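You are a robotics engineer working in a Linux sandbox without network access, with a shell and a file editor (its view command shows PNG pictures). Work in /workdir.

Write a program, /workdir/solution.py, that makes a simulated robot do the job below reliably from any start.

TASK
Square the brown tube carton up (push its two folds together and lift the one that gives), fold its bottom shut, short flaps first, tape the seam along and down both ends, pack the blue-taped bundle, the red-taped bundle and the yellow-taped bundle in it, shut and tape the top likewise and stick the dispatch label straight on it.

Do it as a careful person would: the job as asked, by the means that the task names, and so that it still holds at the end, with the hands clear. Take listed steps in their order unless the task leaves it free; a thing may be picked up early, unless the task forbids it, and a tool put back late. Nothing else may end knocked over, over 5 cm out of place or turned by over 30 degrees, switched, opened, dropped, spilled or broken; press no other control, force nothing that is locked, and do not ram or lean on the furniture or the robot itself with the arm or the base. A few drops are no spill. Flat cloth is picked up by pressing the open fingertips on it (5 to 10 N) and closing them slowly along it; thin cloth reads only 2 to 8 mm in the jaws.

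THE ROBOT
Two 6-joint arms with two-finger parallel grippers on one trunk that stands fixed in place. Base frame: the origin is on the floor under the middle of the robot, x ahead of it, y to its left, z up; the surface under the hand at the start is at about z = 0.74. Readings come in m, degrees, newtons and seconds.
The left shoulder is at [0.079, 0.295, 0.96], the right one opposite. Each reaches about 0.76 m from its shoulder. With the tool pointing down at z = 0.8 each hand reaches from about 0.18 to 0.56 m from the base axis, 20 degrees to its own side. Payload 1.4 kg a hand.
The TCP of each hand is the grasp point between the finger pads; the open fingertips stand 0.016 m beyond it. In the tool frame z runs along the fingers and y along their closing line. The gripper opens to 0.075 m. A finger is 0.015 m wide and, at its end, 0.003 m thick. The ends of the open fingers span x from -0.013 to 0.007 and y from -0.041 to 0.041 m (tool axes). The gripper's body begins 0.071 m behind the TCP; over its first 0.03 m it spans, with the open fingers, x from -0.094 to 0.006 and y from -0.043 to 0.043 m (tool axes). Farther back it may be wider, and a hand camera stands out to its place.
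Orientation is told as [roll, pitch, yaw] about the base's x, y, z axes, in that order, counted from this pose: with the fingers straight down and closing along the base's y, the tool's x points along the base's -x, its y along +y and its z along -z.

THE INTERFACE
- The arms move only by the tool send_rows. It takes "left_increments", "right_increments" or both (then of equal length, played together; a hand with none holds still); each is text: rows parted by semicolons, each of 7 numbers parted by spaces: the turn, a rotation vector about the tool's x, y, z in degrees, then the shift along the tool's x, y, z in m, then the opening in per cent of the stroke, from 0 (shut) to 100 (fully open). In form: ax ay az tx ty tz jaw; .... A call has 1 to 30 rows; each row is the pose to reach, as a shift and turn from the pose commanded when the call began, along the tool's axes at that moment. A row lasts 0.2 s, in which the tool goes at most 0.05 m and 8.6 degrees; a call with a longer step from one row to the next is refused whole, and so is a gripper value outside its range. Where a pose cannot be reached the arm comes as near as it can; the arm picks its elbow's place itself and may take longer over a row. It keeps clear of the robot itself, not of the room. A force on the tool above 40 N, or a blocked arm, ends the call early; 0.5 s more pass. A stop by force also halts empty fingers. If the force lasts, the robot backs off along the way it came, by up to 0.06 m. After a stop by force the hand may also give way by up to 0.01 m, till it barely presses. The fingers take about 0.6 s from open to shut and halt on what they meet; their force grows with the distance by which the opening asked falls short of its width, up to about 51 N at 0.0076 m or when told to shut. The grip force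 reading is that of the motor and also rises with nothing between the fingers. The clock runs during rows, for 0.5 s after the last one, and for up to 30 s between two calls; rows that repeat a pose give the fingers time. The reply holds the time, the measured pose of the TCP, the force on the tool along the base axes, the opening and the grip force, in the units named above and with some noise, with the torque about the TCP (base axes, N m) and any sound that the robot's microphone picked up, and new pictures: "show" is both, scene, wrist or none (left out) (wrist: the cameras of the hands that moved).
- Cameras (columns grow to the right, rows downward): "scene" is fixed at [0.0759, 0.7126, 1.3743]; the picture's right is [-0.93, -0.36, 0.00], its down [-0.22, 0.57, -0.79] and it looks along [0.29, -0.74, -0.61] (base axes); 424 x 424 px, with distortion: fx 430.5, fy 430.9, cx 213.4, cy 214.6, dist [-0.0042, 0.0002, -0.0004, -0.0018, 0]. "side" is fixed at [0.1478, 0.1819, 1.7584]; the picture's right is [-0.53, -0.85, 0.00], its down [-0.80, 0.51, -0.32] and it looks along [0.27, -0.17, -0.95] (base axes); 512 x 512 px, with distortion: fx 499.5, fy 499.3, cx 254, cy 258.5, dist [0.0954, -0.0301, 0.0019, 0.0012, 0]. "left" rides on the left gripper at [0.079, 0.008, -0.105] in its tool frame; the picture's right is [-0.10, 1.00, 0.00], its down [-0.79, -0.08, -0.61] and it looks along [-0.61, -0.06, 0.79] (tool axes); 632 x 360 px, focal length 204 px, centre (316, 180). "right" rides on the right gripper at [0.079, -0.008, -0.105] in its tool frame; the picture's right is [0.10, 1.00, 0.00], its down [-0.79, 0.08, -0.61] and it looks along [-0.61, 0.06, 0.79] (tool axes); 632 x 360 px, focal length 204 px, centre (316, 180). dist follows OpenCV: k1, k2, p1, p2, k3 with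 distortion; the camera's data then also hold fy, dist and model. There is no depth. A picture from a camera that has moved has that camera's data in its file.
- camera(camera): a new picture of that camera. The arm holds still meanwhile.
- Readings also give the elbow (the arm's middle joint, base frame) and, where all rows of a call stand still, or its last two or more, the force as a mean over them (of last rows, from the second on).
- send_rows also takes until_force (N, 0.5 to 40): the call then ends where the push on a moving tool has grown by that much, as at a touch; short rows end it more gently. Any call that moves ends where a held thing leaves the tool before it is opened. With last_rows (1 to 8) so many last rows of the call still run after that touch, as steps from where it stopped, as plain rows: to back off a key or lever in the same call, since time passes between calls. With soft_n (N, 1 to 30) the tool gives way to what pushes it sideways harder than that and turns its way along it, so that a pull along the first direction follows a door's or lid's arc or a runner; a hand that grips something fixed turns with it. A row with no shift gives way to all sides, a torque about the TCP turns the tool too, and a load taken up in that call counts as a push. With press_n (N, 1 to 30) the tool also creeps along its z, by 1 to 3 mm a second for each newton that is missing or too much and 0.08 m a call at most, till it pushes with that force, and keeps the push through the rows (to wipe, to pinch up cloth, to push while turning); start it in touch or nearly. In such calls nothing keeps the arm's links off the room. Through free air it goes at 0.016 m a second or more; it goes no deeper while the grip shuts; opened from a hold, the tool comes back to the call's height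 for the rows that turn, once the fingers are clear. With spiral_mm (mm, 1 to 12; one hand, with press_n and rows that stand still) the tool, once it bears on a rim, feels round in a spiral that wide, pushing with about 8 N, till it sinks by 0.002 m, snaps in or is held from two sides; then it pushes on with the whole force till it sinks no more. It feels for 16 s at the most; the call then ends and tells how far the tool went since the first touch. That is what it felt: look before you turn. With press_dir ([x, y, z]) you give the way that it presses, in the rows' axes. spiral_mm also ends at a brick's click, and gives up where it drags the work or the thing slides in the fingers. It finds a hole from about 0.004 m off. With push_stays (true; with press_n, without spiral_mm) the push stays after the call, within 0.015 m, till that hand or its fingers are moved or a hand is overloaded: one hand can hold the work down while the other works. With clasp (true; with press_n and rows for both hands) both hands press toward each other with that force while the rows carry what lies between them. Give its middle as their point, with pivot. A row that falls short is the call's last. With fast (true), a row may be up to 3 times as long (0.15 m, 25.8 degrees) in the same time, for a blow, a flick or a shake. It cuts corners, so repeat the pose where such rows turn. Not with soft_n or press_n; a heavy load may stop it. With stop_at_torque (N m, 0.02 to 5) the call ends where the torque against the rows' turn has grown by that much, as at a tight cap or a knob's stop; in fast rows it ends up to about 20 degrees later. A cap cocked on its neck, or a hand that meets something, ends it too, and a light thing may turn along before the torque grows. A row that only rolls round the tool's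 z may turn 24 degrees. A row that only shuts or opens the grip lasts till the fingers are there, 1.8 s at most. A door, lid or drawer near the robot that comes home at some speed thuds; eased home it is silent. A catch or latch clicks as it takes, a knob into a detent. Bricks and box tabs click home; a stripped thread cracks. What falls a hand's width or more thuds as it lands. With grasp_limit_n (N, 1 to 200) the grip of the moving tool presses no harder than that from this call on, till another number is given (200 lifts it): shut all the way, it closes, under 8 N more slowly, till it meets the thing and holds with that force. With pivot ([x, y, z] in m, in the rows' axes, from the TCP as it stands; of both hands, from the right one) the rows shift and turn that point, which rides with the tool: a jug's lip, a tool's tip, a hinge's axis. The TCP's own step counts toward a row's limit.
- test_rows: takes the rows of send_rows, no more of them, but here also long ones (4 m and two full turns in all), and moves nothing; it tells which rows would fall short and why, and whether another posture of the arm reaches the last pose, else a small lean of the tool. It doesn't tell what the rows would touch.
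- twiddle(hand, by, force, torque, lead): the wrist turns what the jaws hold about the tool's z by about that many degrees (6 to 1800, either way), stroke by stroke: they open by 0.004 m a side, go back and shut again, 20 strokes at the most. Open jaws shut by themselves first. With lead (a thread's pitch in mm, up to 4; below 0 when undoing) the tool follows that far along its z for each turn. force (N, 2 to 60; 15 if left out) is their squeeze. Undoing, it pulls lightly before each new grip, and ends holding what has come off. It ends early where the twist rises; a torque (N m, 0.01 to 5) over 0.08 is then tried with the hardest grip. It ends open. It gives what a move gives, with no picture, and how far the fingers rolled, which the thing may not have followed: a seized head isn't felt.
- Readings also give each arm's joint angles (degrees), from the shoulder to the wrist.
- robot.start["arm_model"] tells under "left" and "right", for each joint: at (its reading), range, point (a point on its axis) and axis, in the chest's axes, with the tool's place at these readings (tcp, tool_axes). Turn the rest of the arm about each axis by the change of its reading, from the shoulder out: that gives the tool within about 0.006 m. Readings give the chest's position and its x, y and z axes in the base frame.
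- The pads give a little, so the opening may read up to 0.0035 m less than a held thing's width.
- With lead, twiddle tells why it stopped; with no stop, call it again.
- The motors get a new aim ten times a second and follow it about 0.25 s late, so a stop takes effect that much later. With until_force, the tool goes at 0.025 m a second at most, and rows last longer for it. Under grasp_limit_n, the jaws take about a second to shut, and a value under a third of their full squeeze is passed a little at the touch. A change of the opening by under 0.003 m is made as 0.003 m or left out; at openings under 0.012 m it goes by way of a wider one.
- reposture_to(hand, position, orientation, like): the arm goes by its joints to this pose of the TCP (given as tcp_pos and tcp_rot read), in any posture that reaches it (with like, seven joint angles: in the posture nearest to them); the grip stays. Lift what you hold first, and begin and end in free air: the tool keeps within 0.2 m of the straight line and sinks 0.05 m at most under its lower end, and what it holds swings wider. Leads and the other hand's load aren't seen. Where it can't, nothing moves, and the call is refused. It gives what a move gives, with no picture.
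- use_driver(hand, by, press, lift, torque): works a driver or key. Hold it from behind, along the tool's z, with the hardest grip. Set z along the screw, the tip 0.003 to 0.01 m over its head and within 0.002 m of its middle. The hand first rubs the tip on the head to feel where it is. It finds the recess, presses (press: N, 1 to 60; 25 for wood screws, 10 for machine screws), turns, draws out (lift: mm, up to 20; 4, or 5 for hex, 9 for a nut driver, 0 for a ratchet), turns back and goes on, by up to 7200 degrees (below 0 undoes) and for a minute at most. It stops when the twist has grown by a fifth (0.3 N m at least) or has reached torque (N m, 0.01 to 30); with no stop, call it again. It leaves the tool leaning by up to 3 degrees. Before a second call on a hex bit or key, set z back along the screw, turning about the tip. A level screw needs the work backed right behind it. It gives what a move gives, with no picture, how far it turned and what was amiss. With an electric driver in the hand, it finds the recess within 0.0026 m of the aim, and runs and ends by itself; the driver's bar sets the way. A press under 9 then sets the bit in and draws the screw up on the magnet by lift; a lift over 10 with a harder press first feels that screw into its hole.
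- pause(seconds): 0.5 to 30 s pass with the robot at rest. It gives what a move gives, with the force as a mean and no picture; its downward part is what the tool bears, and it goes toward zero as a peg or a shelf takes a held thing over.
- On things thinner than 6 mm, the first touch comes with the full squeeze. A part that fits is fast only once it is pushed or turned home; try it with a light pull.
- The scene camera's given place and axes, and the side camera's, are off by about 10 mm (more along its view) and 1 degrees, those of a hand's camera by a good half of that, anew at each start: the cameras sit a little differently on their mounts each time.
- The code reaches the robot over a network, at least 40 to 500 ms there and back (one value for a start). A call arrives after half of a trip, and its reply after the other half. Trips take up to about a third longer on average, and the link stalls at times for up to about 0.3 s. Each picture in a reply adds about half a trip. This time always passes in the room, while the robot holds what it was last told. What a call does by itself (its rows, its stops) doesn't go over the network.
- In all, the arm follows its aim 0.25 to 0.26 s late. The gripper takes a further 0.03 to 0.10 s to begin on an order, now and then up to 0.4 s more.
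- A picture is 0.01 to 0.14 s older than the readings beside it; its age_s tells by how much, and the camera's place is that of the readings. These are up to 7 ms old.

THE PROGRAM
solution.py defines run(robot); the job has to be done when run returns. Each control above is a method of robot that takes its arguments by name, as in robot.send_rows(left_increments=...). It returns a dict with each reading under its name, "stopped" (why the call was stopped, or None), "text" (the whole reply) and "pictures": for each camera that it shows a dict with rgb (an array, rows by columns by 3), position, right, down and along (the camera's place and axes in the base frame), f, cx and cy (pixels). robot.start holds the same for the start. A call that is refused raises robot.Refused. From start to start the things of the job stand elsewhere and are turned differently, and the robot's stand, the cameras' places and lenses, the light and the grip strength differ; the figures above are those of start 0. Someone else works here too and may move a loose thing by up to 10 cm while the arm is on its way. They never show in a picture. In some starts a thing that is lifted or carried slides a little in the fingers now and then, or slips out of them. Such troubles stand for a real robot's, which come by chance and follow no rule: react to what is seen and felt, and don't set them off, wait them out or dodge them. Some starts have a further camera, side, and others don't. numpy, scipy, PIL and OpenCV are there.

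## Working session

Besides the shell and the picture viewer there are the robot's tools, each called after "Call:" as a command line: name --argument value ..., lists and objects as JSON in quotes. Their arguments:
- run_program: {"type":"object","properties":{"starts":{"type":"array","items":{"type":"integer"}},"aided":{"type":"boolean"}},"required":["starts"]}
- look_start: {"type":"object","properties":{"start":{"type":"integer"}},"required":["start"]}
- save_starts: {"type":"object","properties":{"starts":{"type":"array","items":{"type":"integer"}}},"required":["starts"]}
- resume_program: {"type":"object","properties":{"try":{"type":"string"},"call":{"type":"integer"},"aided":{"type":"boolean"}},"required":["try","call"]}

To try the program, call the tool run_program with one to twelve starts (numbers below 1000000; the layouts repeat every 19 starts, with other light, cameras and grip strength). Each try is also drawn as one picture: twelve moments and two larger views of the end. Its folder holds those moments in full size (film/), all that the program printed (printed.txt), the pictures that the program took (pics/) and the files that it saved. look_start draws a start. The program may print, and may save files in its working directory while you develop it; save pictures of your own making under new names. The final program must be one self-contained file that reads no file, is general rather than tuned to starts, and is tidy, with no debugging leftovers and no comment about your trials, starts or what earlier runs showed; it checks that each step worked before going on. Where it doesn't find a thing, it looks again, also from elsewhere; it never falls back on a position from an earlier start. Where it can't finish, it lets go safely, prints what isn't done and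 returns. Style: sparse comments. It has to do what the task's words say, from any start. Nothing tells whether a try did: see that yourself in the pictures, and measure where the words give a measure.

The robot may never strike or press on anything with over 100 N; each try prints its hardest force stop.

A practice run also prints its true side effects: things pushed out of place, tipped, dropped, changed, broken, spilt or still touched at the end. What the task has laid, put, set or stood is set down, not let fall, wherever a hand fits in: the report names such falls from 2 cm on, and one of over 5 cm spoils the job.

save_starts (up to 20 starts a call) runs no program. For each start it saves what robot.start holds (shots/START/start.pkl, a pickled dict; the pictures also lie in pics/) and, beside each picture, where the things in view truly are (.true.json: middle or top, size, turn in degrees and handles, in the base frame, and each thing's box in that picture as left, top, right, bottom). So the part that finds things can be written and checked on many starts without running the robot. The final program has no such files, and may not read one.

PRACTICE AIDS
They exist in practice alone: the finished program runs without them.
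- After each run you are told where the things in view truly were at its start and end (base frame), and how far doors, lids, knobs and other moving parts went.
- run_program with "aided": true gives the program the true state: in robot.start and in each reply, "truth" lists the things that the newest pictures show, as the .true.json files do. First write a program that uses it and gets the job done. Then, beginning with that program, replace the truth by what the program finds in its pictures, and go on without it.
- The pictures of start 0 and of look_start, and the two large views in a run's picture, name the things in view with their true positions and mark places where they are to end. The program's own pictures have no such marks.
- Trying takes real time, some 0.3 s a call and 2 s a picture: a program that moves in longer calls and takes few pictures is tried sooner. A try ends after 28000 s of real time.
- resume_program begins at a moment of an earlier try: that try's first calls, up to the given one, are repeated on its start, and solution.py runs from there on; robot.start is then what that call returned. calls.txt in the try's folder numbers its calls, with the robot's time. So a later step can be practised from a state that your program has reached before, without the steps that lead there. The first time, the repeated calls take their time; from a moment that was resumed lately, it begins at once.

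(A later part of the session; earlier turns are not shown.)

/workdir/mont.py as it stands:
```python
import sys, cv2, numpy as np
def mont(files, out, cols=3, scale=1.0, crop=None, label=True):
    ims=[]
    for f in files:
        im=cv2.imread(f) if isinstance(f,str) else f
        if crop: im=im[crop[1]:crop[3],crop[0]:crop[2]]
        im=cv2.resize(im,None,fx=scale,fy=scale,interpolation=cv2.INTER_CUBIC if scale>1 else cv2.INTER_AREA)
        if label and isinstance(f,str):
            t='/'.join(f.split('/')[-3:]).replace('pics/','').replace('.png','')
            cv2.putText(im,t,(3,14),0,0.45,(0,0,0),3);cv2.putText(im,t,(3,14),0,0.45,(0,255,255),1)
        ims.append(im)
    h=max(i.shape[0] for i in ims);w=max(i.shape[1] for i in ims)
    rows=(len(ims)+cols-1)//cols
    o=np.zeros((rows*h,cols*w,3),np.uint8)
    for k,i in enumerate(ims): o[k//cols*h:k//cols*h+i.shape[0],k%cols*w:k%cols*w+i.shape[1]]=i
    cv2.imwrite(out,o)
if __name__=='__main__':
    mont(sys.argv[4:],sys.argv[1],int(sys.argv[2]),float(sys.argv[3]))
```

View /workdir/v/m.png

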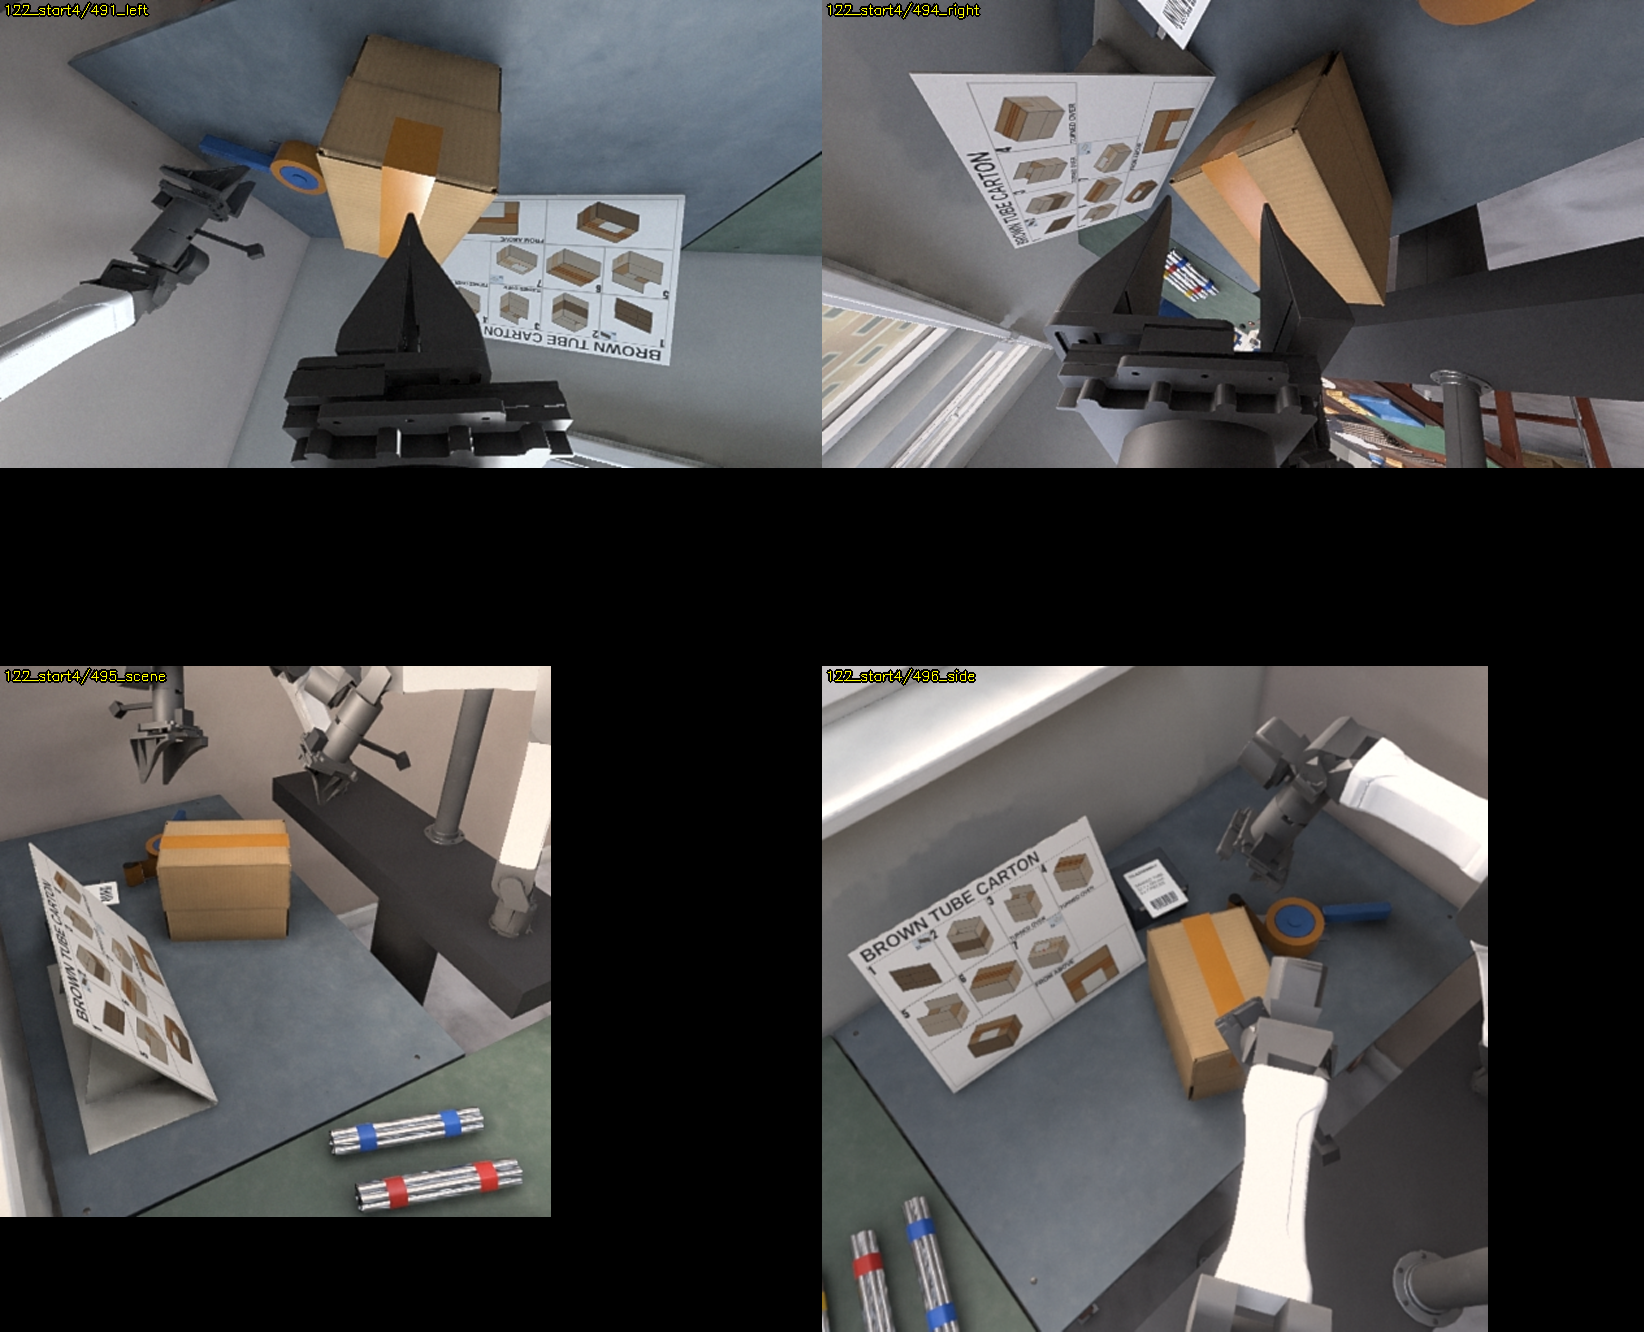

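```bash
cd /workdir && cat src/60_looking.py; cat dry.py | head -60
```

```text
# ---------------------------------------------------------------- looking

REST = {"left": Pose((0.27, 0.4, 1.0), aim(15, 10)), "right": Pose((0.27, -0.4, 1.0), aim(-15, 10))}
LOW_DOWN = Box(Pose(), (-1, -1, 0), (2, 1, 0.86))
NEAR_ZONE = [LOW_DOWN, Box(Pose(), (0.49, -1, 0), (2, 1, 2)), Box(Pose(), (-1, 0.5, 0), (2, 1, 2)), Box(Pose(), (-1, -1, 0), (2, -0.56, 2))]
OFFSET_SPREAD = vec(1, 1, 1, 3, 3, 3)
MOUNT_SPREAD, STAND_SPREAD = vec(0.004, 0.004, 0.004, 0.6, 0.6, 0.6), vec(0.008, 0.008, 0.015, 1, 1, 1)


class Eyes(Arms):
    def __init__(self, robot):
        super().__init__(robot)
        self.cameras = list(robot.start["pictures"])
        self.fixed = [camera for camera in self.cameras if camera not in HANDS]
        self.fix = {camera: np.zeros(6) for camera in self.cameras}
        self.gain = {camera: np.ones(3) for camera in self.cameras}
        self.first_views = [self.view(camera, picture) for camera, picture in robot.start["pictures"].items()]
        self.mount = {view.camera: view.mount for view in self.first_views}
        self.at = {}

    def view(self, camera, picture):
        view = View(camera, picture, {hand: self.reading(hand) for hand in HANDS}, {hand: self.width(hand) for hand in HANDS})
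        return self.develop(view)

    def develop(self, view):
        balls, solids = [], []
        view.pose = view.given @ nudge(self.fix[view.camera])
        for hand in HANDS:
            q = self.true_joints(hand, view.readings[hand])
            arm = Stance(hand, q, 100 * view.widths[hand] / STROKE, self.held[hand])
            balls.append(np.column_stack([arm.centres, arm.radii])[GRIPPER if hand == view.camera else 0:])
            if hand == view.camera:
                view.pose = tool_at(hand, q) @ view.mount @ nudge(self.fix[hand])
                solids = [view.pose @ (view.mount.inv() @ solid) for solid in gripper_solids(view.widths[hand])]
        view.develop(self.gain[view.camera], np.vstack(balls), TRUNK, solids)
        return view

    def shoot(self, *cameras):
        views = []
        for camera in cameras:
            reply = self.robot.camera(camera=camera)
            self.reply = {**self.reply, **reply}
            views.append(self.view(camera, reply["pictures"][camera]))
        return views

    def eye_pose(self, hand, target, bearing, slope, distance, roll, above=17.0):
        """The tool's pose from which its camera sees the target clear of the fingers."""
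        R = aim(bearing, 90 - slope, roll + 90) @ rx(-above)
        return Pose(target, R).along(0, distance * sin(above), -distance * cos(above)) @ self.mount[hand].inv()

    def reach(self, hand, pose):
        try:
            self.go(hand, pose)
        except Trouble:
            return False
        return True

    def peer(self, hand, target, bearing=None, slope=(35, 60, 89), distance=(0.2, 0.27, 0.5), avoid=()):
        """Takes the hand where its camera sees the target well."""
        here, other = self.aimed_joints(hand), self.stance(OTHER[hand])
        ahead = heading(target - ROOT[hand])

        def score(c):
            arm = self.stance(hand, self.eye_pose(hand, target, c.bearing, c.slope, c.distance, c.roll), self.jaw[hand], self.held[hand])
            room = np.minimum(self.ease(arm, beside=other, avoid=[TABLE_TOP, *self.boxes.get("carton", ()), *avoid]), 45)
            return [room - 0.004 * norm((arm.q - here) * SWEEP)]

        c = search(score, 35, bearing=bearing or (ahead - 120, ahead, ahead + 120, 1), slope=slope, distance=distance, roll=(-180, 0, 180, 0))
        return c.ease > 6 and self.reach(hand, self.eye_pose(hand, target, c.bearing, c.slope, c.distance, c.roll))

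    def note(self, thing, values):
        self.at[thing.name] = spot(*values[:3])
        self.boxes[thing.name] = thing.boxes(self.at[thing.name])

    def spy(self, thing, views, near=None):
        """The thing's place on the table as these views show it, or None."""
        allowed = True if near is None else norm((PLAN - near)[..., :2]) < 0.16
        for box in self.boxes.get(GUN.name, ()) if thing is not GUN else ():
            allowed = allowed & (box.distance(PLAN + UP * (TABLE + 0.02)) > 0.04)
        values, score = find(views, thing.probes, thing.yaws, allowed)
        if score < thing.least:
            return None
        fit = adjust(lambda v: thing.shapes(spot(*v)), values, (0.02, 0.02, 6), views, (8, 4, 3))
        return fit.values if fit.matched > 12 else values

    def sweep(self):
        """Views of the table all round, from close to the robot."""
        for bearing in (0, 40, -40):
            for hand in HANDS:
                target = ROOT[hand] * vec(1, 0.7, 0) + vec(0.45 * cos(bearing), 0.45 * sin(bearing), TABLE)
                if self.peer(hand, target, slope=(35, 50, 80), distance=(0.3, 0.45, 0.6), avoid=NEAR_ZONE):
                    yield self.shoot(hand, *self.fixed)

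    # ------------------------------------------------------------ calibration

    def telling_poses(self, hand, target, count):
        """Postures that look at the target and differ enough to tell each joint's offset from the camera's own."""
        rng = np.random.default_rng(2)
        draws = rng.uniform((-180, 40, 0.22, -180), (180, 88, 0.5, 180), (12000, 4))
        arm = self.stance(hand, self.eye_pose(hand, target, *draws.T), self.jaw[hand])
        q = arm.q[self.ease(arm, beside=self.stance(OTHER[hand]), avoid=NEAR_ZONE) > 15]
        tool, points, axes = forward(hand, q)
        eye = tool @ self.mount[hand]
        shifts = np.radians(np.cross(axes, eye.p[:, None] - points)) @ eye.R / 0.002
        effects = np.concatenate([shifts, axes @ eye.R / 0.4], -1) * OFFSET_SPREAD[:, None]
        effects = np.concatenate([effects, np.tile(np.diag(MOUNT_SPREAD / vec(*[0.002] * 3, *[0.4] * 3)), (len(q), 1, 1))], 1)
        known, chosen = np.eye(12), []
        for _ in range(min(count, len(q))):
            best = np.linalg.slogdet(known + effects @ flip(effects))[1].argmax()
            known = known + effects[best] @ effects[best].T
            chosen.append(q[best])
        here = self.aimed_joints(hand)
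        while chosen:
            here = chosen.pop(np.argmin([norm((q - here) * SWEEP) for q in chosen]))
            yield tool_at(hand, here)

    def tune(self, views, things, reaches):
        """Fits the joints' offsets, the cameras' places and the things' places to the views, all at once."""
        places = np.ravel([(*self.at[thing.name].p[:2], self.at[thing.name].yaw) for thing in things])
        begun = np.concatenate([*self.offset.values(), *self.fix.values(), places])
        spread = np.concatenate([OFFSET_SPREAD] * 2 + [MOUNT_SPREAD if camera in HANDS else STAND_SPREAD for camera in self.cameras]
                                + [(0.03, 0.03, 6)] * len(things))
        count = 12 + 6 * len(self.cameras)
        joints = [self.true_joints(v.camera, v.readings[v.camera]) - self.offset[v.camera] if v.mount else None for v in views]

        def cameras(values):
            parts = values[:count].reshape(-1, 6)
            offset, fix = dict(zip(HANDS, parts)), {camera: nudge(part) for camera, part in zip(self.cameras, parts[2:])}
            return [(tool_at(v.camera, q + offset[v.camera]) @ v.mount if v.mount else v.given) @ fix[v.camera] for v, q in zip(views, joints)]

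        def model(values):
            return [shape for thing, place in zip(things, values[count:].reshape(-1, 3)) for shape in thing.shapes(spot(*place))]

        fit = adjust(model, begun, spread, views, reaches, cameras, usual=np.append(np.zeros(count), places))
        parts = fit.values[:count].reshape(-1, 6)
        self.offset, self.fix = dict(zip(HANDS, parts)), dict(zip(self.cameras, parts[2:]))
        for thing, place in zip(things, fit.values[count:].reshape(-1, 3)):
            self.note(thing, place)
        for view in views:
            self.develop(view)
        return fit

    def balance(self, views):
        """Scales each camera's colours so that the carton has its usual colour."""
        points = self.at["carton"] @ vec(*np.meshgrid(np.linspace(-0.08, 0.24, 9), np.linspace(-0.09, 0.09, 6)), 0.009)
        for camera in self.cameras:
            colours = np.vstack([np.zeros((0, 3))] + [pick(v.raw, v.project(points))[v.sees(points)] for v in views if v.camera == camera])
            if len(colours) > 15:
                self.gain[camera] = CARD_COLOUR / np.median(colours, 0)
        for view in views:
            self.develop(view)

    def calibrate(self):
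        """The flat carton serves as the target: its outline from many postures tells where the hands truly are."""
        views, sweep = self.first_views, self.sweep()
        for _ in range(4):
            place, score = find(views, FLAT.probes, FLAT.yaws)
            while score < 0.3:
                views = next(sweep, None)
                if views is None:
                    raise Trouble("the carton is nowhere to be seen")
                place, score = find(views, FLAT.probes, FLAT.yaws)
            self.note(FLAT, place)
            views = []
            for hand in HANDS:
                self.go(OTHER[hand], REST[OTHER[hand]])
                views += self.shoot(*self.fixed)
                for pose in self.telling_poses(hand, self.at["carton"] @ vec(0.08, 0, 0), 9):
                    if self.reach(hand, pose):
                        views += self.shoot(hand)
            views += self.shoot(*self.fixed)
            self.note(FLAT, find(views, FLAT.probes, FLAT.yaws)[0])
            self.tune(views, [FLAT], (32, 20, 10))
            self.balance(views)
            fit = self.tune(views, [FLAT], (10, 5, 3))
            if (fit.shares > 0.5).mean() > 0.85:
                return views
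            views = views[-6:]
        raise Trouble("the cameras' pictures of the carton do not agree")

    def map_table(self, views):
        """The table reaches as far as the colour round the carton does, and a green bench may go on from it.

        Walls may stand along the table's remote sides."""
        hue = lambda r, g, b, s: vec(r - b, 2 * g - r - b) / s[..., None]
        cells = PLAN + UP * TABLE
        away = self.boxes["carton"][0].distance(cells.reshape(-1, 3)).reshape(PLAN.shape[:2])
        near = cells[(away > 0.015) & (away < 0.05)][None]
        colours = np.vstack([pick(v.rgb, v.project(near))[v.sees(near)] for v in views])
        usual = np.median(hue(*colours.T, colours.sum(1) + 30), 0)
        alike = evidence(views, lambda *rgbs: (0.045 - norm(hue(*rgbs) - usual)) / 0.015, cells) > 0.3
        parts = cv2.connectedComponents(cv2.morphologyEx(np.uint8(alike | (away < 0.02)), cv2.MORPH_OPEN, np.ones((4, 4))))[1]
        top = cells[parts == parts.flat[away.argmin()]]
        yaws = np.arange(-45, 45, 0.5) + wrap(self.at["carton"].yaw + 90)
        bounds = np.array([np.percentile(top @ rz(yaw), (0.1, 99.9), axis=0) for yaw in yaws])
        best = np.prod(np.diff(bounds, axis=1)[:, 0, :2], 1).argmin()
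        self.table = Box(Pose(R=rz(yaws[best])), bounds[best, 0] - UP, bounds[best, 1] + UP)
        surface = (self.table.distance(cells) < 0.01) | (evidence(views, "green", cells) > 0.3)
        surface = cv2.morphologyEx(np.uint8(surface), cv2.MORPH_CLOSE, np.ones((4, 4)))
        self.footing = CELL * (cv2.distanceTransform(surface, cv2.DIST_L2, 3) - cv2.distanceTransform(1 - surface, cv2.DIST_L2, 3))
        self.boxes["walls"] = []
        for k in range(4):
            side = self.table.pose.turned(rz(90 * k)).along(self.table.half[k % 2])
            if max((side.inv() @ root)[0] for root in ROOT.values()) < -0.25:
                self.boxes["walls"].append(Box(side, (-0.02, -2, -1), (1, 2, 1)))

    def survey(self):
        self.boxes["near zone"] = NEAR_ZONE
        views, sweep = self.calibrate(), self.sweep()
        things = [GUN, *BUNDLES, LABEL, LEAFLET]
        while True:
            for thing in things:
                place = None if thing.name in self.at else self.spy(thing, views)
                if place is not None:
                    self.note(thing, place)
            missing = [thing.name for thing in things if thing.name not in self.at]
            more = next(sweep, None) if missing else None
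            if more is None:
                break
            views += more
        if set(missing) - {"leaflet"}:
            raise Trouble("not found: " + ", ".join(missing))
        self.tune(views, [FLAT, GUN, LABEL], (5, 3))
        self.go("left", REST["left"])
        self.map_table(views + self.shoot("left"))
        del self.boxes["near zone"]
"""offline: plans only, truth layouts"""
from lib import *
from lay import layout
GUNS={0:(0.343,-0.448,5),3:(0.784,-0.093,53),10:(0.343,-0.498,5),11:(0.777,-0.068,50),12:(0.343,-0.598,5),14:(0.343,-0.478,5),15:(0.493,-0.498,5),16:(0.493,-0.498,5),17:(0.393,-0.498,5)}
def world(k,cls):
    job=cls(Fake(start_of(k))); T={n:list(v.values())[0] for n,v in layout(k).items()}
    g=T.get('blue tape gun'); g=(*g['centre'][:2],g['yaw']) if g else GUNS[k]; job.note(GUN,g); F=spot(g[0],g[1],g[2]-5)
    for b in BUNDLES: t=T[b.name.replace(' ','-taped ')]; job.note(b,(*t['centre'][:2],t['yaw']+90))
    t=T['dispatch label']; job.note(LABEL,(*t['centre'][:2],t['yaw']+90))
    t=T.get('leaflet'); L=spot(*t['centre'][:2],t['yaw']+90) if t and t['centre'][0]>0.3 else F.along(0.32,0.5); L=L.along(-0.096); job.note(LEAFLET,(*L.p[:2],L.yaw))
    job.table=Box(F,(-0.21,-0.23,-1),(0.42,0.82,1)); job.boxes['walls']=[Box(F,(0.4,-2,-1),(1,2,1)),Box(F,(-2,-2,-1),(2,-0.21,1))]
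    cells=PLAN+UP*TABLE; m=np.uint8((job.table.distance(cells)<0.005)|(Box(F,(-0.6,0.82,-1),(0.42,1.4,1)).distance(cells)<0.005)&(PLAN[...,0]>0.19))
    job.footing=CELL*(cv2.distanceTransform(m,cv2.DIST_L2,3)-cv2.distanceTransform(1-m,cv2.DIST_L2,3))
    t=T['brown tube carton']; job.place(Lying(spot(*t['centre'][:2],t['yaw']),2)); return job
def cs(c): return ' '.join('%s=%.3g'%(k,v) for k,v in vars(c).items() if k!='ease')
def sp(P): return '(%.2f %.2f %.0f)'%(*P.p[:2],P.yaw)
def parked(job,out):
    for b in sorted(BUNDLES,key=lambda b:-norm(job.at[b.name].p-job.carton.at.p)):
        m=job.best(job.taking,job.at[b.name],b); goal=job.parking_place(b,m.grip)
        if goal: job.note(b,(*goal.p[:2],goal.yaw)); out.append('%s %.0f l%.0f>%s'%(b.name[0],m.ease,m.c.lean,sp(goal)))
        else: out.append('%s stays %s'%(b.name[0],[int(np.min(x)) for x in job.parking(job.at[b.name],b,m.grip)]))
PARAMS=0
def why(job,method,*given,c=None,below=15):
    """names the low scores of a plan"""
    c=c or job.best(method,*given).c; found=[]; n=[0]; cls=type(job)
    def add(name,s):
        s=np.ravel(s)
        if s.min()<below: found.append('%d:%s@%d=%.0f'%(n[0],name,s.argmin(),s.min()))
    def ball(s,b,first=0):
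        d=b.distance(s.centres[...,first:-3,:])-s.radii[first:-3]; return first+d.reshape(-1,d.shape[-1]).min(0).argmin()
    def ease(*st,beside=None,touch=(),avoid=(),without=()):
        n[0]+=1
        for o in (*st[1:],beside):
            if o: add('apart',st[0].apart(o))
        for s in st:
            h=s.hand[0].upper(); q=s.q-job.offset[s.hand]; lim=np.minimum(q-LOW,HIGH-q)
            add(h+'q%d'%(1+lim.reshape(-1,6).min(0).argmin()),5+3*lim.min(-1)); add(h+'reach',4+1500*s.reach)
            for name,g in job.boxes.items():
                if name not in ('carton',*without):
                    for i,b in enumerate(g): add('%s.%d-%s%d'%(h,ball(s,b),name.split()[0],i),s.gap(b))
            for i,b in enumerate(avoid): add('%s.%d-avoid%d'%(h,ball(s,b),i),s.gap(b))
            for i,b in enumerate((TABLE_TOP,*touch)): add('%s.%d-%s'%(h,ball(s,b,FINGERS),'touch%d'%(i-1) if i else 'table'),s.gap(b,FINGERS))
        return cls.ease(job,*st,beside=beside,touch=touch,avoid=avoid,without=without)
    def room(box,without=()):
        n[0]+=1; keep=job.boxes
        for name,g in keep.items():
            if name not in ('carton',*without): job.boxes={name:g}; add('room-'+name.split()[0],cls.room(job,box))
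        job.boxes=keep; return cls.room(job,box,without)
    def support(box): add('support',15+cls.support(job,box)); return cls.support(job,box)
    job.ease,job.room,job.support=ease,room,support
    try: m=method(*given,c)
    finally: del job.ease,job.room,job.support
    return '%s %.0f %s%s'%(method.__name__,np.min(m.ease),'[%s] '%cs(c) if PARAMS else '',' '.join(sorted(found,key=lambda f:float(f.split('=')[1]))[:4]))
def resumed(run,call,cls=None):
    """the job as it stood at a checkpoint"""
    k=int(run.split('start')[1]); job=(cls or Labelling)(Fake(start_of(k%19))); job.__dict__.update(load('runs/%s/ck_%d.pkl'%(run,call)))
    job.reply=dict(job.reply)
    for h in HANDS: job.reply[h+'_tcp_pos']=job.told[h].p; job.reply[h+'_tcp_rot']=Rotation.from_matrix(job.told[h].R@DOWN.T).as_euler('xyz',degrees=True)
    return job
```

```bash
cd /workdir && cat src/40_sight.py; ls runs | grep -n "start11\|start3$" | tail
```

```text
# ---------------------------------------------------------------- sight

CARD_COLOUR = vec(166, 136, 98)
TINTS = {
    "card": lambda r, g, b, s: np.minimum((r - b) / s - 0.055, 0.33 - (r - b) / s) / 0.06,
    "white": lambda r, g, b, s: np.minimum((b - 125) / 50, (0.09 - np.abs(r - b) / s) / 0.03),
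    "orange": lambda r, g, b, s: np.minimum((r - b) / s - 0.22, (r - g) / s - 0.085) / 0.05,
    "red": lambda r, g, b, s: np.minimum((r - g) / s - 0.1, (r - g - 2.5 * (g - b)) / s - 0.02) / 0.05,
    "yellow": lambda r, g, b, s: np.minimum((g - b - 1.3 * (r - g)) / s - 0.025, (r - b) / s - 0.065) / 0.03,
    "green": lambda r, g, b, s: np.minimum((g - r) / s - 0.006, (g - b) / s + 0.004) / 0.016,
    "blue": lambda r, g, b, s: ((b - r) / s - 0.13) / 0.08,
}


def slab(pose, low, high):
    return pose @ np.array([(x, y, z) for x in (low[0], high[0]) for y in (low[1], high[1]) for z in (low[2], high[2])])


def drum(pose, radius, low, high, sides=20):
    turns = np.arange(sides) * 360 / sides
    return pose @ np.vstack([vec(radius * cos(turns), radius * sin(turns), z) for z in (low, high)])


def gripper_solids(width):
    """The gripper as its own camera sees it, in tool axes."""
    finger = np.array([(0.007, -0.002, 0.017), (-0.01, -0.002, 0.017), (0.007, 0.004, 0.017), (0.006, 0.013, -0.02),
                       (0.006, -0.002, -0.07), (0.006, 0.024, -0.058), (0.006, 0.02, -0.072), (-0.055, -0.002, -0.052)])
    return [(finger + vec(0, width / 2, 0)) * vec(1, side, 1) for side in (1, -1)] + [
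        slab(Pose(), (-0.09, -0.046, -0.12), (0.007, 0.046, -0.063))]


def pick(image, spots, outside=0.0):
    spots = np.float32(spots)
    return cv2.remap(image, spots[..., 0], spots[..., 1], cv2.INTER_LINEAR, borderValue=outside)


class View:
    """A picture, the place of its camera, and what hides things in it."""

    def __init__(self, camera, picture, readings, widths):
        self.camera, self.raw, self.readings, self.widths = camera, picture["rgb"], readings, widths
        u, _, v = np.linalg.svd(np.column_stack([picture["right"], picture["down"], picture["along"]]))
        self.pose = self.given = Pose(picture["position"], u @ v)
        self.mount = readings[camera].inv() @ self.given if camera in HANDS else None
        self.focal = vec(picture["f"], picture.get("fy", picture["f"]))
        self.centre = vec(picture["cx"], picture["cy"]) - 0.5
        self.dist = picture.get("dist")
        self.size = self.raw.shape[:2]

    def develop(self, gain, balls, boxes, solids):
        self.rgb, self.tints = np.float32(self.raw * gain), {}
        rows, columns = np.mgrid[1.5:self.size[0]:4, 1.5:self.size[1]:4]
        rays = unit(vec((columns - self.centre[0]) / self.focal[0], (rows - self.centre[1]) / self.focal[1], 1)) @ self.pose.R.T
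        offsets = balls[:, :3] - self.pose.p
        along = rays @ offsets.T
        front = np.where((along > 0) & (norm(offsets) ** 2 - along ** 2 < balls[:, 3] ** 2), along, 9).min(-1)
        for box in boxes:
            front = np.minimum(front, box.hit(self.pose.p, rays))
        front[self.paint(solids, 4) > 0] = 0
        self.front = cv2.erode(np.float32(front), np.ones((3, 3), np.uint8))

    def project(self, points, pose=None):
        pose = pose or self.pose
        local = (points - pose.p) @ pose.R
        xy = local[..., :2] / np.maximum(local[..., 2:], 0.005)
        if self.dist is not None:
            k1, k2, p1, p2, k3 = self.dist
            x, y = xy[..., 0], xy[..., 1]
            r = np.minimum(x * x + y * y, 0.7)
            grow = 1 + r * (k1 + r * (k2 + r * k3))
            xy = vec(x * grow + 2 * p1 * x * y + p2 * (r + 2 * x * x), y * grow + p1 * (r + 2 * y * y) + 2 * p2 * x * y)
        return xy * self.focal + self.centre

    def depth(self, points):
        return (points - self.pose.p) @ self.pose.R[:, 2]

    def sees(self, points):
        spots = self.project(points)
        inside = ((spots > 3) & (spots < vec(*self.size[::-1]) - 4)).all(-1) & (self.depth(points) > 0.02)
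        cells = np.where(inside[..., None], spots // 4, 0).astype(int)
        return inside & (norm(points - self.pose.p) < self.front[cells[..., 1], cells[..., 0]] + 0.01)

    def paint(self, solids, shrink=1):
        mask = np.zeros([math.ceil((n - (shrink - 1) / 2) / shrink) for n in self.size], np.uint8)
        for solid in solids:
            depth = self.depth(solid) - 0.01
            if (depth < 0).any():
                cuts = [a + (b - a) * da / (da - db) for a, da in zip(solid, depth) for b, db in zip(solid, depth) if da > 0 > db]
                solid = np.array([*solid[depth > 0], *cuts])
            if len(solid):
                spots = (self.project(solid) + 0.5) / shrink - 0.5
                cv2.fillConvexPoly(mask, cv2.convexHull(np.int32(spots * 16)), 1, shift=4)
        return mask

    def tint(self, colour):
        """For each pixel, how surely it has that colour."""
        if colour not in self.tints:
            r, g, b = np.moveaxis(cv2.GaussianBlur(self.rgb, (0, 0), 0.7), -1, 0)
            self.tints[colour] = np.float32(np.clip(TINTS.get(colour, colour)(r, g, b, r + g + b + 30), 0, 1))
        return self.tints[colour]


def evidence(views, colour, points):
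    """For an array of points, from -1 to 1: how surely the cameras see that colour there."""
    total = weights = 0
    for view in views:
        rays = points - view.pose.p
        weight = view.sees(points) * np.abs(rays[..., 2]) / norm(rays) ** 3
        total = total + weight * (2 * pick(view.tint(colour), view.project(points)) - 1)
        weights = weights + weight
    return total / (weights + 0.05)


CELL = 0.005
PLAN = vec(*np.meshgrid(np.arange(0, 1.0, CELL), np.arange(-0.85, 0.85, CELL), indexing="ij"), 0)


def find(views, probes, yaws, allowed=True):
    """The place on the table, and its score, where some probes (colour, x, y, z, weight) fit best."""
    pad, (rows, columns) = 80, PLAN.shape[:2]
    maps = {key: np.pad(np.float32(evidence(views, key[0], PLAN + UP * (TABLE + key[1]))), pad)
            for key in {(colour, z) for colour, _, _, z, _ in probes}}
    best = (-np.inf, None)
    for yaw in yaws:
        total = np.where(allowed, np.zeros((rows, columns), np.float32), -np.inf)
        for colour, x, y, z, weight in probes:
            i, j = np.round(rz(yaw)[:2, :2] @ (x, y) / CELL).astype(int) + pad
            total += weight * maps[colour, z][i:i + rows, j:j + columns]
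        total = cv2.blur(np.maximum(total, -1000), (3, 3))
        if total.max() > best[0]:
            best = total.max(), (*PLAN[np.unravel_index(total.argmax(), total.shape)][:2], yaw)
    return np.array(best[1]), best[0] / sum(abs(probe[4]) for probe in probes)


def outline(view, solids, step=4.0):
    """Points on the outline of some convex solids: two corners, the share between them, and the outward normal."""
    first, found = 0, []
    for solid in solids:
        spots, ahead = view.project(solid), np.flatnonzero(view.depth(solid) > 0.012)
        if len(ahead) > 2:
            hull = ahead[cv2.convexHull(np.float32(spots[ahead]), returnPoints=False).ravel()]
            for i, j in zip(hull, np.roll(hull, -1)):
                along = spots[j] - spots[i]
                length = math.hypot(*along)
                count = min(int(length / step + 0.6), 100)
                found += [(first + i, first + j, (k + 0.5) / count, along[1] / length, -along[0] / length) for k in range(count)]
        first += len(solid)
    found = np.array(found).reshape(-1, 5)
    if not len(found):
        return found
    points = between(np.vstack(solids), found)
    covered = pick(view.paint(solids), (view.project(points) + 2.5 * found[:, 3:])[None])[0] > 0
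    return found[view.sees(points) & ~covered]


def between(corners, samples):
    a, b = corners[samples[:, 0].astype(int)], corners[samples[:, 1].astype(int)]
    return a + samples[:, 2:3] * (b - a)


def seek(view, colour, spots, normals, reach):
    """How far along each normal the colour ends, and how clearly."""
    t = np.arange(-reach - 3, reach + 3.01, 0.5)
    profile = pick(view.tint(colour), spots[:, None] + t[:, None] * normals[:, None], np.nan)
    side = 6 if reach > 5 else 4
    step = np.nan_to_num(cv2.filter2D(profile, -1, np.float32([[1] * side + [0] + [-1] * side]) / side)[:, 6:-6])
    best = (step * (1 - 0.3 * (t[6:-6] / reach) ** 2)).argmax(1)
    shift, clear = t[6:-6][best], step[np.arange(len(best)), best]
    t = np.arange(-2.5, 2.51, 0.5)
    colours = pick(view.rgb, spots[:, None] + (shift[:, None] + t)[..., None] * normals[:, None])
    inner, outer = colours[:, :2].mean(1), colours[:, -2:].mean(1)
    share = np.einsum("ntc,nc->nt", colours - outer[:, None], inner - outer) / (((inner - outer) ** 2).sum(1)[:, None] + 1)
    return shift + 0.5 * (np.clip(share, 0, 1).sum(1) - len(t) / 2), clear


def adjust(model, start, spread, views, reaches=(16, 8, 4, 3), cameras=None, usual=None):
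    """Fits a model's outlines to pictures. model(values) gives (colour, solids) pairs, cameras(values) the views' poses."""
    spread = np.array(spread, float)
    start, x = (np.array(start, float), np.zeros(len(start))) if usual is None else (usual, (start - usual) / spread)
    poses_at = lambda x: cameras(start + x * spread) if cameras else [view.pose for view in views]
    for reach in reaches:
        marks, tried = [], np.zeros(len(views))
        shapes = model(start + x * spread)
        for k, (view, pose) in enumerate(zip(views, poses_at(x))):
            view.pose = pose
            for n, (colour, solids) in enumerate(shapes):
                samples = outline(view, solids)
                if len(samples):
                    spots = view.project(between(np.vstack(solids), samples))
                    shift, clear = seek(view, colour, spots, samples[:, 3:], reach)
                    marks.append((k, n, samples[clear > 0.4], ((spots * samples[:, 3:]).sum(1) + shift)[clear > 0.4]))
                    tried[k] += len(samples)

        def misses(x):
            corners, poses = [np.vstack(solids) for _, solids in model(start + x * spread)], poses_at(x)
            return np.concatenate([np.zeros(0)] + [(views[k].project(between(corners[n], samples), poses[k]) * samples[:, 3:]).sum(1)
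                                                   - edge for k, n, samples, edge in marks])

        miss = misses(x)
        slope = np.column_stack([(misses(x + d) - miss) / 0.001 for d in 0.001 * np.eye(len(x))])
        change = np.zeros(len(x))
        for scale in np.geomspace(reach, max(reach / 6, 1.0), 8):
            weight = 1 / (1 + ((miss + slope @ change) / scale) ** 2) ** 2 / (3 * scale) ** 2
            normal = slope.T @ (slope * weight[:, None]) + np.eye(len(x))
            change = -np.linalg.solve(normal, slope.T @ (weight * miss) + x)
        x = x + change
    owners = np.array([k for k, _, samples, _ in marks for _ in samples], int)
    matched = np.bincount(owners[np.abs(misses(x)) < 2.5], minlength=len(views))
    return SimpleNamespace(values=start + x * spread, doubt=np.sqrt(np.diag(np.linalg.inv(normal))) * spread,
                           matched=matched.sum(), share=matched.sum() / max(tried.sum(), 1), shares=(matched + 3) / (tried + 4))


def overlap(views, colour, solids):
    """How much more of a model's silhouette lies on its colour than off it."""
    total = 0.0
    for view in views:
        shown = view.front > norm(np.vstack(solids).mean(0) - view.pose.p)
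        total += ((2 * view.tint(colour)[1::4, 1::4][:len(shown), :shown.shape[1]] - 1) * shown * view.paint(solids, 4)).sum()
    return total
1:002_start11
87:088_start3
91:092_start3
94:093_start3
114:105_start11
```

```bash
cd /workdir && ls runs/105_start11 | head -30; ./lg 105_start11 "^ *[0-9]* *[LR]\[\|plan " | tail -8 | cut -c1-250; python3 mont.py v/m.png 2 1.0 shots/11/pics/*scene.png shots/11/pics/*side.png shots/11/pics/*right.png $(ls runs/105_start11/pics/*right.png | tail -3) 2>&1 | tail -1
```

```text
calls.txt
ck_0.pkl
ck_73.pkl
film
film.png
log.txt
pics
printed.txt
solution.py
truth.pkl
v_survey.pkl
   0 == survey
   0 SURVEY   t=0
  73  TROUBLE in survey: not found: tape gun
  73 END t=123 cpu=19
```

View /workdir/v/m.png

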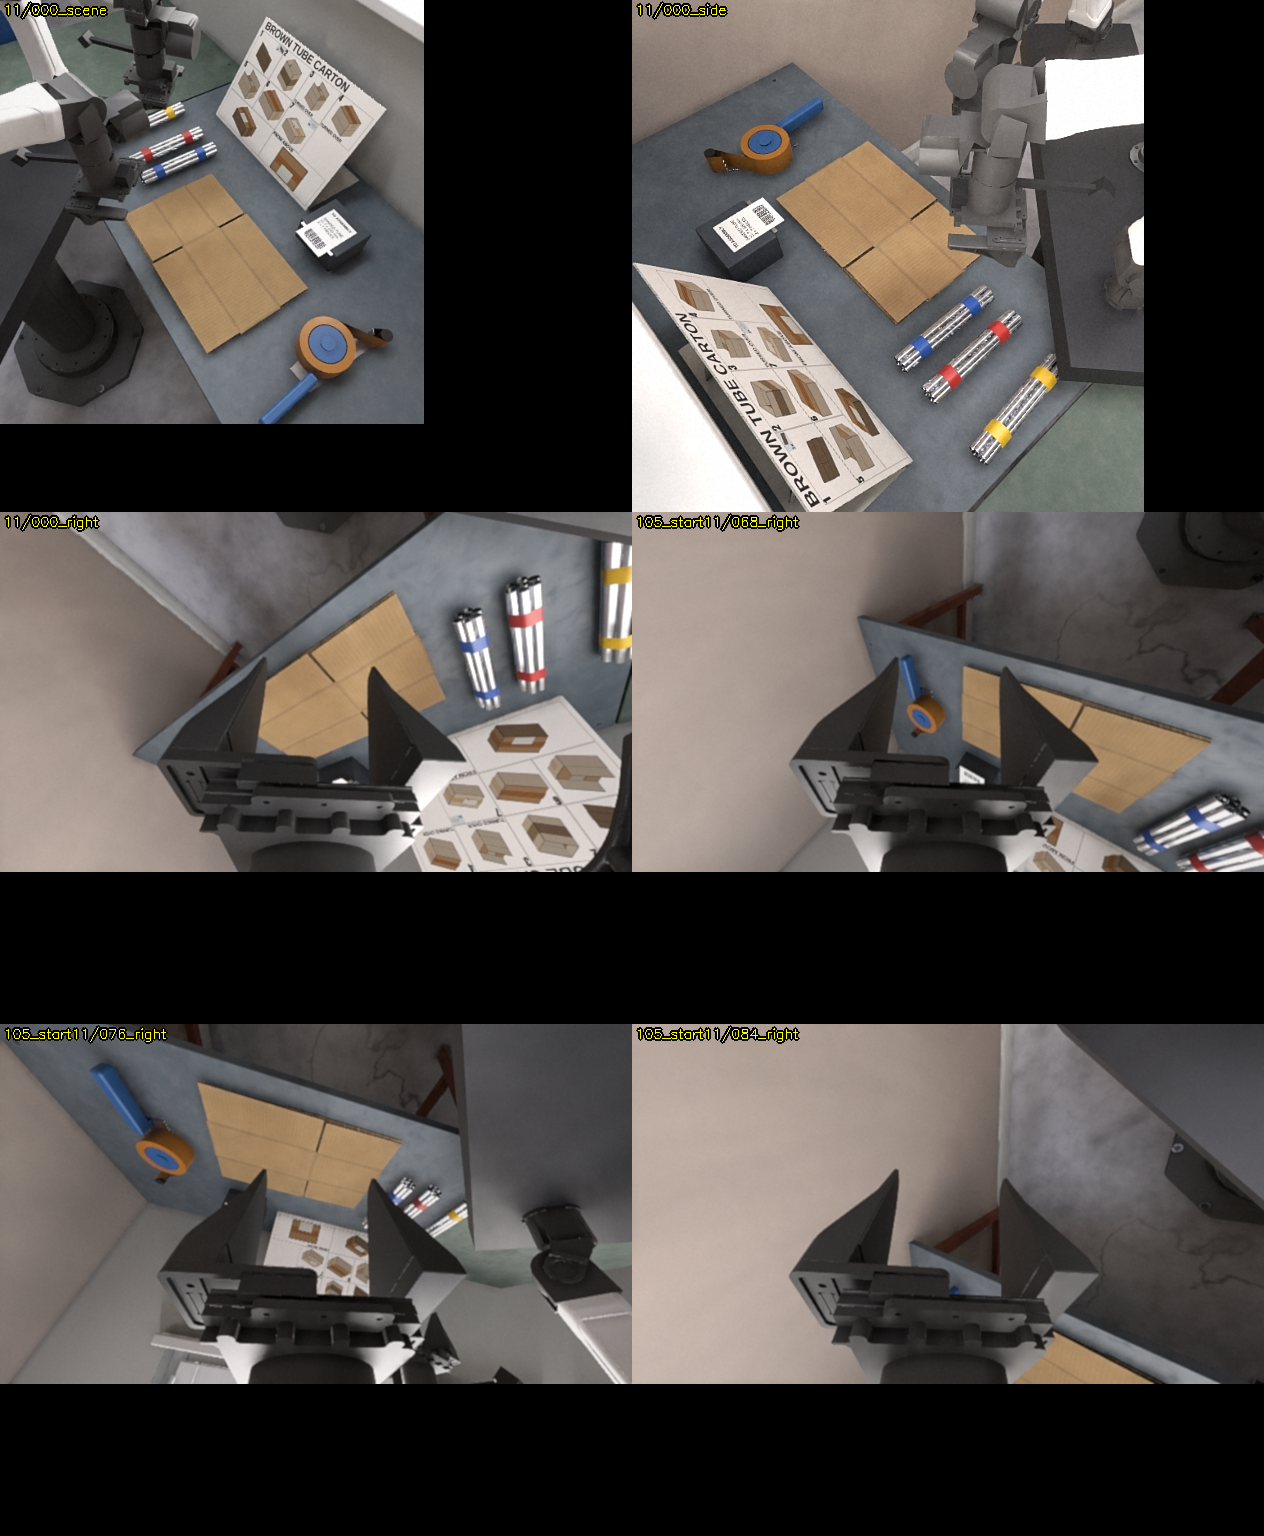

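```bash
cd /workdir && cat dev/runner.py | cut -c1-220 | head -90; cat lib.py | head -40 | cut -c1-200
```

```text
import traceback, os, re
def sp(P): return "(%.3f %.3f %.1f)" % (*P.p[:2], P.yaw)
def sc(c): return "%s%s c%.0f f%s" % (type(c).__name__[0], sp(c.at), c.corner, np.round(c.flaps).astype(int))
def tru(name):
    t = TRUTH.get(name); return "" if not t else "true(%.3f %.3f %.3f %.1f)" % (*t["centre"], t["yaw"])
BEFORE = {}
def changes():
    out = []
    for n, t in sorted(TRUTH.items()):
        if "now" in t and "back wall" not in n and "right wall" not in n: k, v = "".join(w[0] for w in n.split()[3:5]), np.array([t["now"]]); lim = 1.5
        elif "yaw" in t and "inside" not in n and "leaflet" not in n: k, v = n.split()[-1][:3] if "bundle" not in n else n[0], np.array([*np.multiply(t["centre"], 1000), 2 * t["yaw"]]); lim = 2
        else: continue
        if k not in BEFORE or np.abs(BEFORE[k] - v).max() > lim:
            BEFORE[k] = v; out.append(k + ("%.0f" % v[0] if len(v) == 1 else "(%.0f %.0f %.0f %.0f)" % (*v[:3], v[3] / 2)))
    return " ".join(out)
def overlay(name, views, shapes):
    ims = []
    for v in views:
        im = np.uint8(np.clip(v.rgb[..., ::-1], 0, 255)).copy()
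        for col, sol in shapes:
            s = outline(v, sol)
            if len(s):
                for p in v.project(between(np.vstack(sol), s)): cv2.circle(im, tuple(np.round(p).astype(int)), 1, (0, 255, 0), -1)
        ims.append(cv2.resize(im, None, fx=360 / im.shape[0], fy=360 / im.shape[0]))
    cv2.imwrite(name + ".jpg", np.hstack(ims))
def instrument(job, robot):
    cls = type(job); last = {}
    def wrap_(name, before=None, after=None):
        f = getattr(cls, name)
        def g(self, *a, **k):
            if before: before(name, a, k)
            t = time.process_time()
            try: r = f(self, *a, **k)
            except Trouble as e:
                if not getattr(e, "seen", 0): log("%4d  TROUBLE in %s: %s" % (robot.n, name, str(e)[:60])); e.seen = 1
                raise
            if after: after(name, a, r, time.process_time() - t)
            return r
        setattr(cls, name, g)
    def checkpoint(name, a, k):
        log("%4d %s %s  t=%.0f" % (robot.n, name.upper(), " ".join(sp(x) if isinstance(x, Pose) else getattr(x, "name", str(x)[:20]) for x in a), robot.t))
        save("ck_%d.pkl" % robot.n, state_of(job))
    def shot(name, a, r, t): last.setdefault("v", []).extend(r)
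    def fresh(name, a, k): last["v"] = []
    def fitted(name, a, r, t): last["fit"] = r; last.setdefault("shares", []).append(float(round(r.share, 2)))
    def seen(name, a, r, t):
        log("%4d   %s %s %s share %s n %d %s" % (robot.n, name, r, sc(job.carton), last.pop("shares")[-8:], last["fit"].matched, tru("brown tube carton")))
        overlay("o_%04d" % robot.n, last["v"][-4:], job.carton.shapes()); save("v_%d.pkl" % robot.n, plain(last["v"]))
    def checked(name, a, r, t):
        n = {"label": "dispatch label", "tape gun": "blue tape gun"}.get(a[0].name, a[0].name.replace(" ", "-taped "))
        log("%4d   %s %s %s %s %s" % (robot.n, name, a[0].name, r, sp(job.at[a[0].name]), tru(n)))
        overlay("o_%04d" % robot.n, last["v"][-4:], a[0].shapes(job.at[a[0].name]))
    def gripped(name, a, r, t):
        th = a[0]; at = job.tool(th.hand) @ job.grips[th.name].inv(); n = {"tape gun": "blue tape gun"}.get(th.name, th.name.replace(" ", "-taped "))
        log("%4d   grip %s %s share %.2f n %d est %s %s tilt %s" % (robot.n, th.name, np.round(r.values * (1000, 1000, 1000, 1, 1, 1), 1), r.share, r.matched, np.round(at @ vec(0, 0, 0.029 if th is GUN else 0.0175), 3), 
        overlay("o_%04d" % robot.n, last["v"][-4:], th.shapes(at))
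    def result(name, a, r, t): log("%4d   %s %s" % (robot.n, name, sp(r) if isinstance(r, Pose) else (np.round(r.values, 3), round(r.share, 2)) if hasattr(r, "values") else r), tru("dispatch label") if "label" in name el
    wrap_("check_grip", fresh, gripped)
    for name in ("taped", "shows_inside", "label_shows", "label_in_hand"): wrap_(name, None, result)
    def planned(name, a, r, t): log("%4d   plan %s %.0f [%s] %.1fs" % (robot.n, a[0].__name__, r.ease, " ".join("%s=%.3g" % kv for kv in vars(r.c).items() if kv[0] != "ease"), t))
    def spotted(name, a, r, t): log("%4d   spot %s %.0f %.1fs" % (robot.n, sp(r[0]), r[1], t))
    send = cls.send
    def told(self, rows, **o):
        count = len(next(iter(rows.values()))); step = (CHUNK if last.get("drawing") or not TAPE_ONLY else 0) or count
        for i in range(0, count, step):
            try: send(self, {h: r[i:i + step] for h, r in rows.items()}, **o, **(dict(show=SHOW) if CHUNK and SHOW and not last.get("going") else {}))
            finally:
                for th in (GUN, *BUNDLES):
                    t = TRUTH.get({"tape gun": "blue tape gun"}.get(th.name, th.name.replace(" ", "-taped ")))
                    if th.name not in self.grips or not t or t["n"] != robot.n: last.pop(th.name, 0) if th.name not in self.grips else 0; continue
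                    p = 1000 * (self.tool(th.hand).inv() @ np.array(t["centre"])); w = 1000 * self.width(th.hand)
                    p0, w0 = last.setdefault(th.name, (p, w))
                    if 1.5 < abs(w - w0) < 12 or w < 10: log("%4d   SLID %s %s w%.1f -> %s w%.1f" % (robot.n, th.name, p0.round(), w0, p.round(), w)); last[th.name] = (p, w)
                if VERBOSE and last.get("drawing"):
                    g, b = TRUTH["blue tape gun"], TRUTH["brown tube carton inside"]; est = self.tool("right") @ self.grips[GUN.name].inv()
                    n = est.R[:, 2]; v = np.subtract(g["centre"], g["handles"][0]); v = unit(v - n * (v @ n)); R = np.column_stack([v, np.cross(n, v), n]) @ rz(-10.38)
                    F = spot(*b["top"][:2], self.carton.at.yaw + wrap(b["yaw"] - self.carton.at.yaw, 180), self.carton.frame.p[2]); G = F.inv() @ Pose(g["centre"], R); E = self.carton.frame.inv() @ est
                    hh = lambda G: np.degrees(np.arctan2(-G.R[2, 0], -G.R[0, 0]))
                    log("%4d     true %s h%.0f n%s | est %s h%.0f | f%s" % (robot.n, np.round(1000 * (G @ ROLLER)).astype(int), hh(G), np.round(np.degrees(G.R[::2, 2])).astype(int), np.round(1000 * (E @ NOSE)).astype(int
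                        np.round(F.R.T @ self.felt("right", self.grips[GUN.name].inv() @ NOSE), 1)), re.sub(r"gun\(.*?\)", "", changes()))
                elif VERBOSE and not last.get("going"):
                    log("%4d     " % robot.n + " ".join("%s%s f%s w%.1f" % (h[0].upper(), "[%.0f %.0f %.1f]" % tuple(1000 * (self.tool(h) @ TIP)), np.round(self.felt(h), 1), 1000 * self.width(h)) for h in rows),
                        changes())
    cls.send = told; go = cls.go
    def going(self, *a, **k):
        last["going"] = 1
        try: go(self, *a, **k)
        finally: last["going"] = 0
    cls.go = going
    wrap_("draw", lambda *a: last.update(drawing=1), lambda *a: last.update(drawing=0))
import glob as _g
for _f in sorted(_g.glob('/workdir/src/*.py'))+['/workdir/dev/dev.py']: exec(compile(open(_f).read(),_f,'exec'))
class Fake:
    class Refused(Exception): pass
    def __init__(self,start): self.start=start
def start_of(n): return pickle.load(open('/workdir/shots/%d/start.pkl'%n,'rb'))
def draw(v,shapes,name='',dim=True):
    im=np.uint8(np.clip(v.rgb[...,::-1],0,255)).copy()
    if dim:
        m=cv2.resize(np.uint8(v.front<3),None,fx=4,fy=4,interpolation=cv2.INTER_NEAREST)[:im.shape[0],:im.shape[1]]
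        im[:m.shape[0],:m.shape[1]][(m-cv2.erode(m,np.ones((3,3),np.uint8)))>0]=(255,0,255)
    for col,sol in shapes:
        s=outline(v,sol)
        if len(s):
            for p in v.project(between(np.vstack(sol),s)): cv2.circle(im,tuple(np.round(p).astype(int)),1,(0,255,0),-1)
    cv2.putText(im,name,(5,15),0,0.5,(0,255,255)); return im
def sheet(ims,cols,out='/workdir/v/m.png',scale=1):
    H=max(i.shape[0] for i in ims); W=max(i.shape[1] for i in ims); ims=[np.pad(i,((0,H-i.shape[0]),(0,W-i.shape[1]),(0,0))) for i in ims]
    ims+=[ims[0]*0]*(-len(ims)%cols); cv2.imwrite(out,cv2.resize(np.vstack([np.hstack(ims[i:i+cols]) for i in range(0,len(ims),cols)]),None,fx=scale,fy=scale,interpolation=cv2.INTER_AREA))
```

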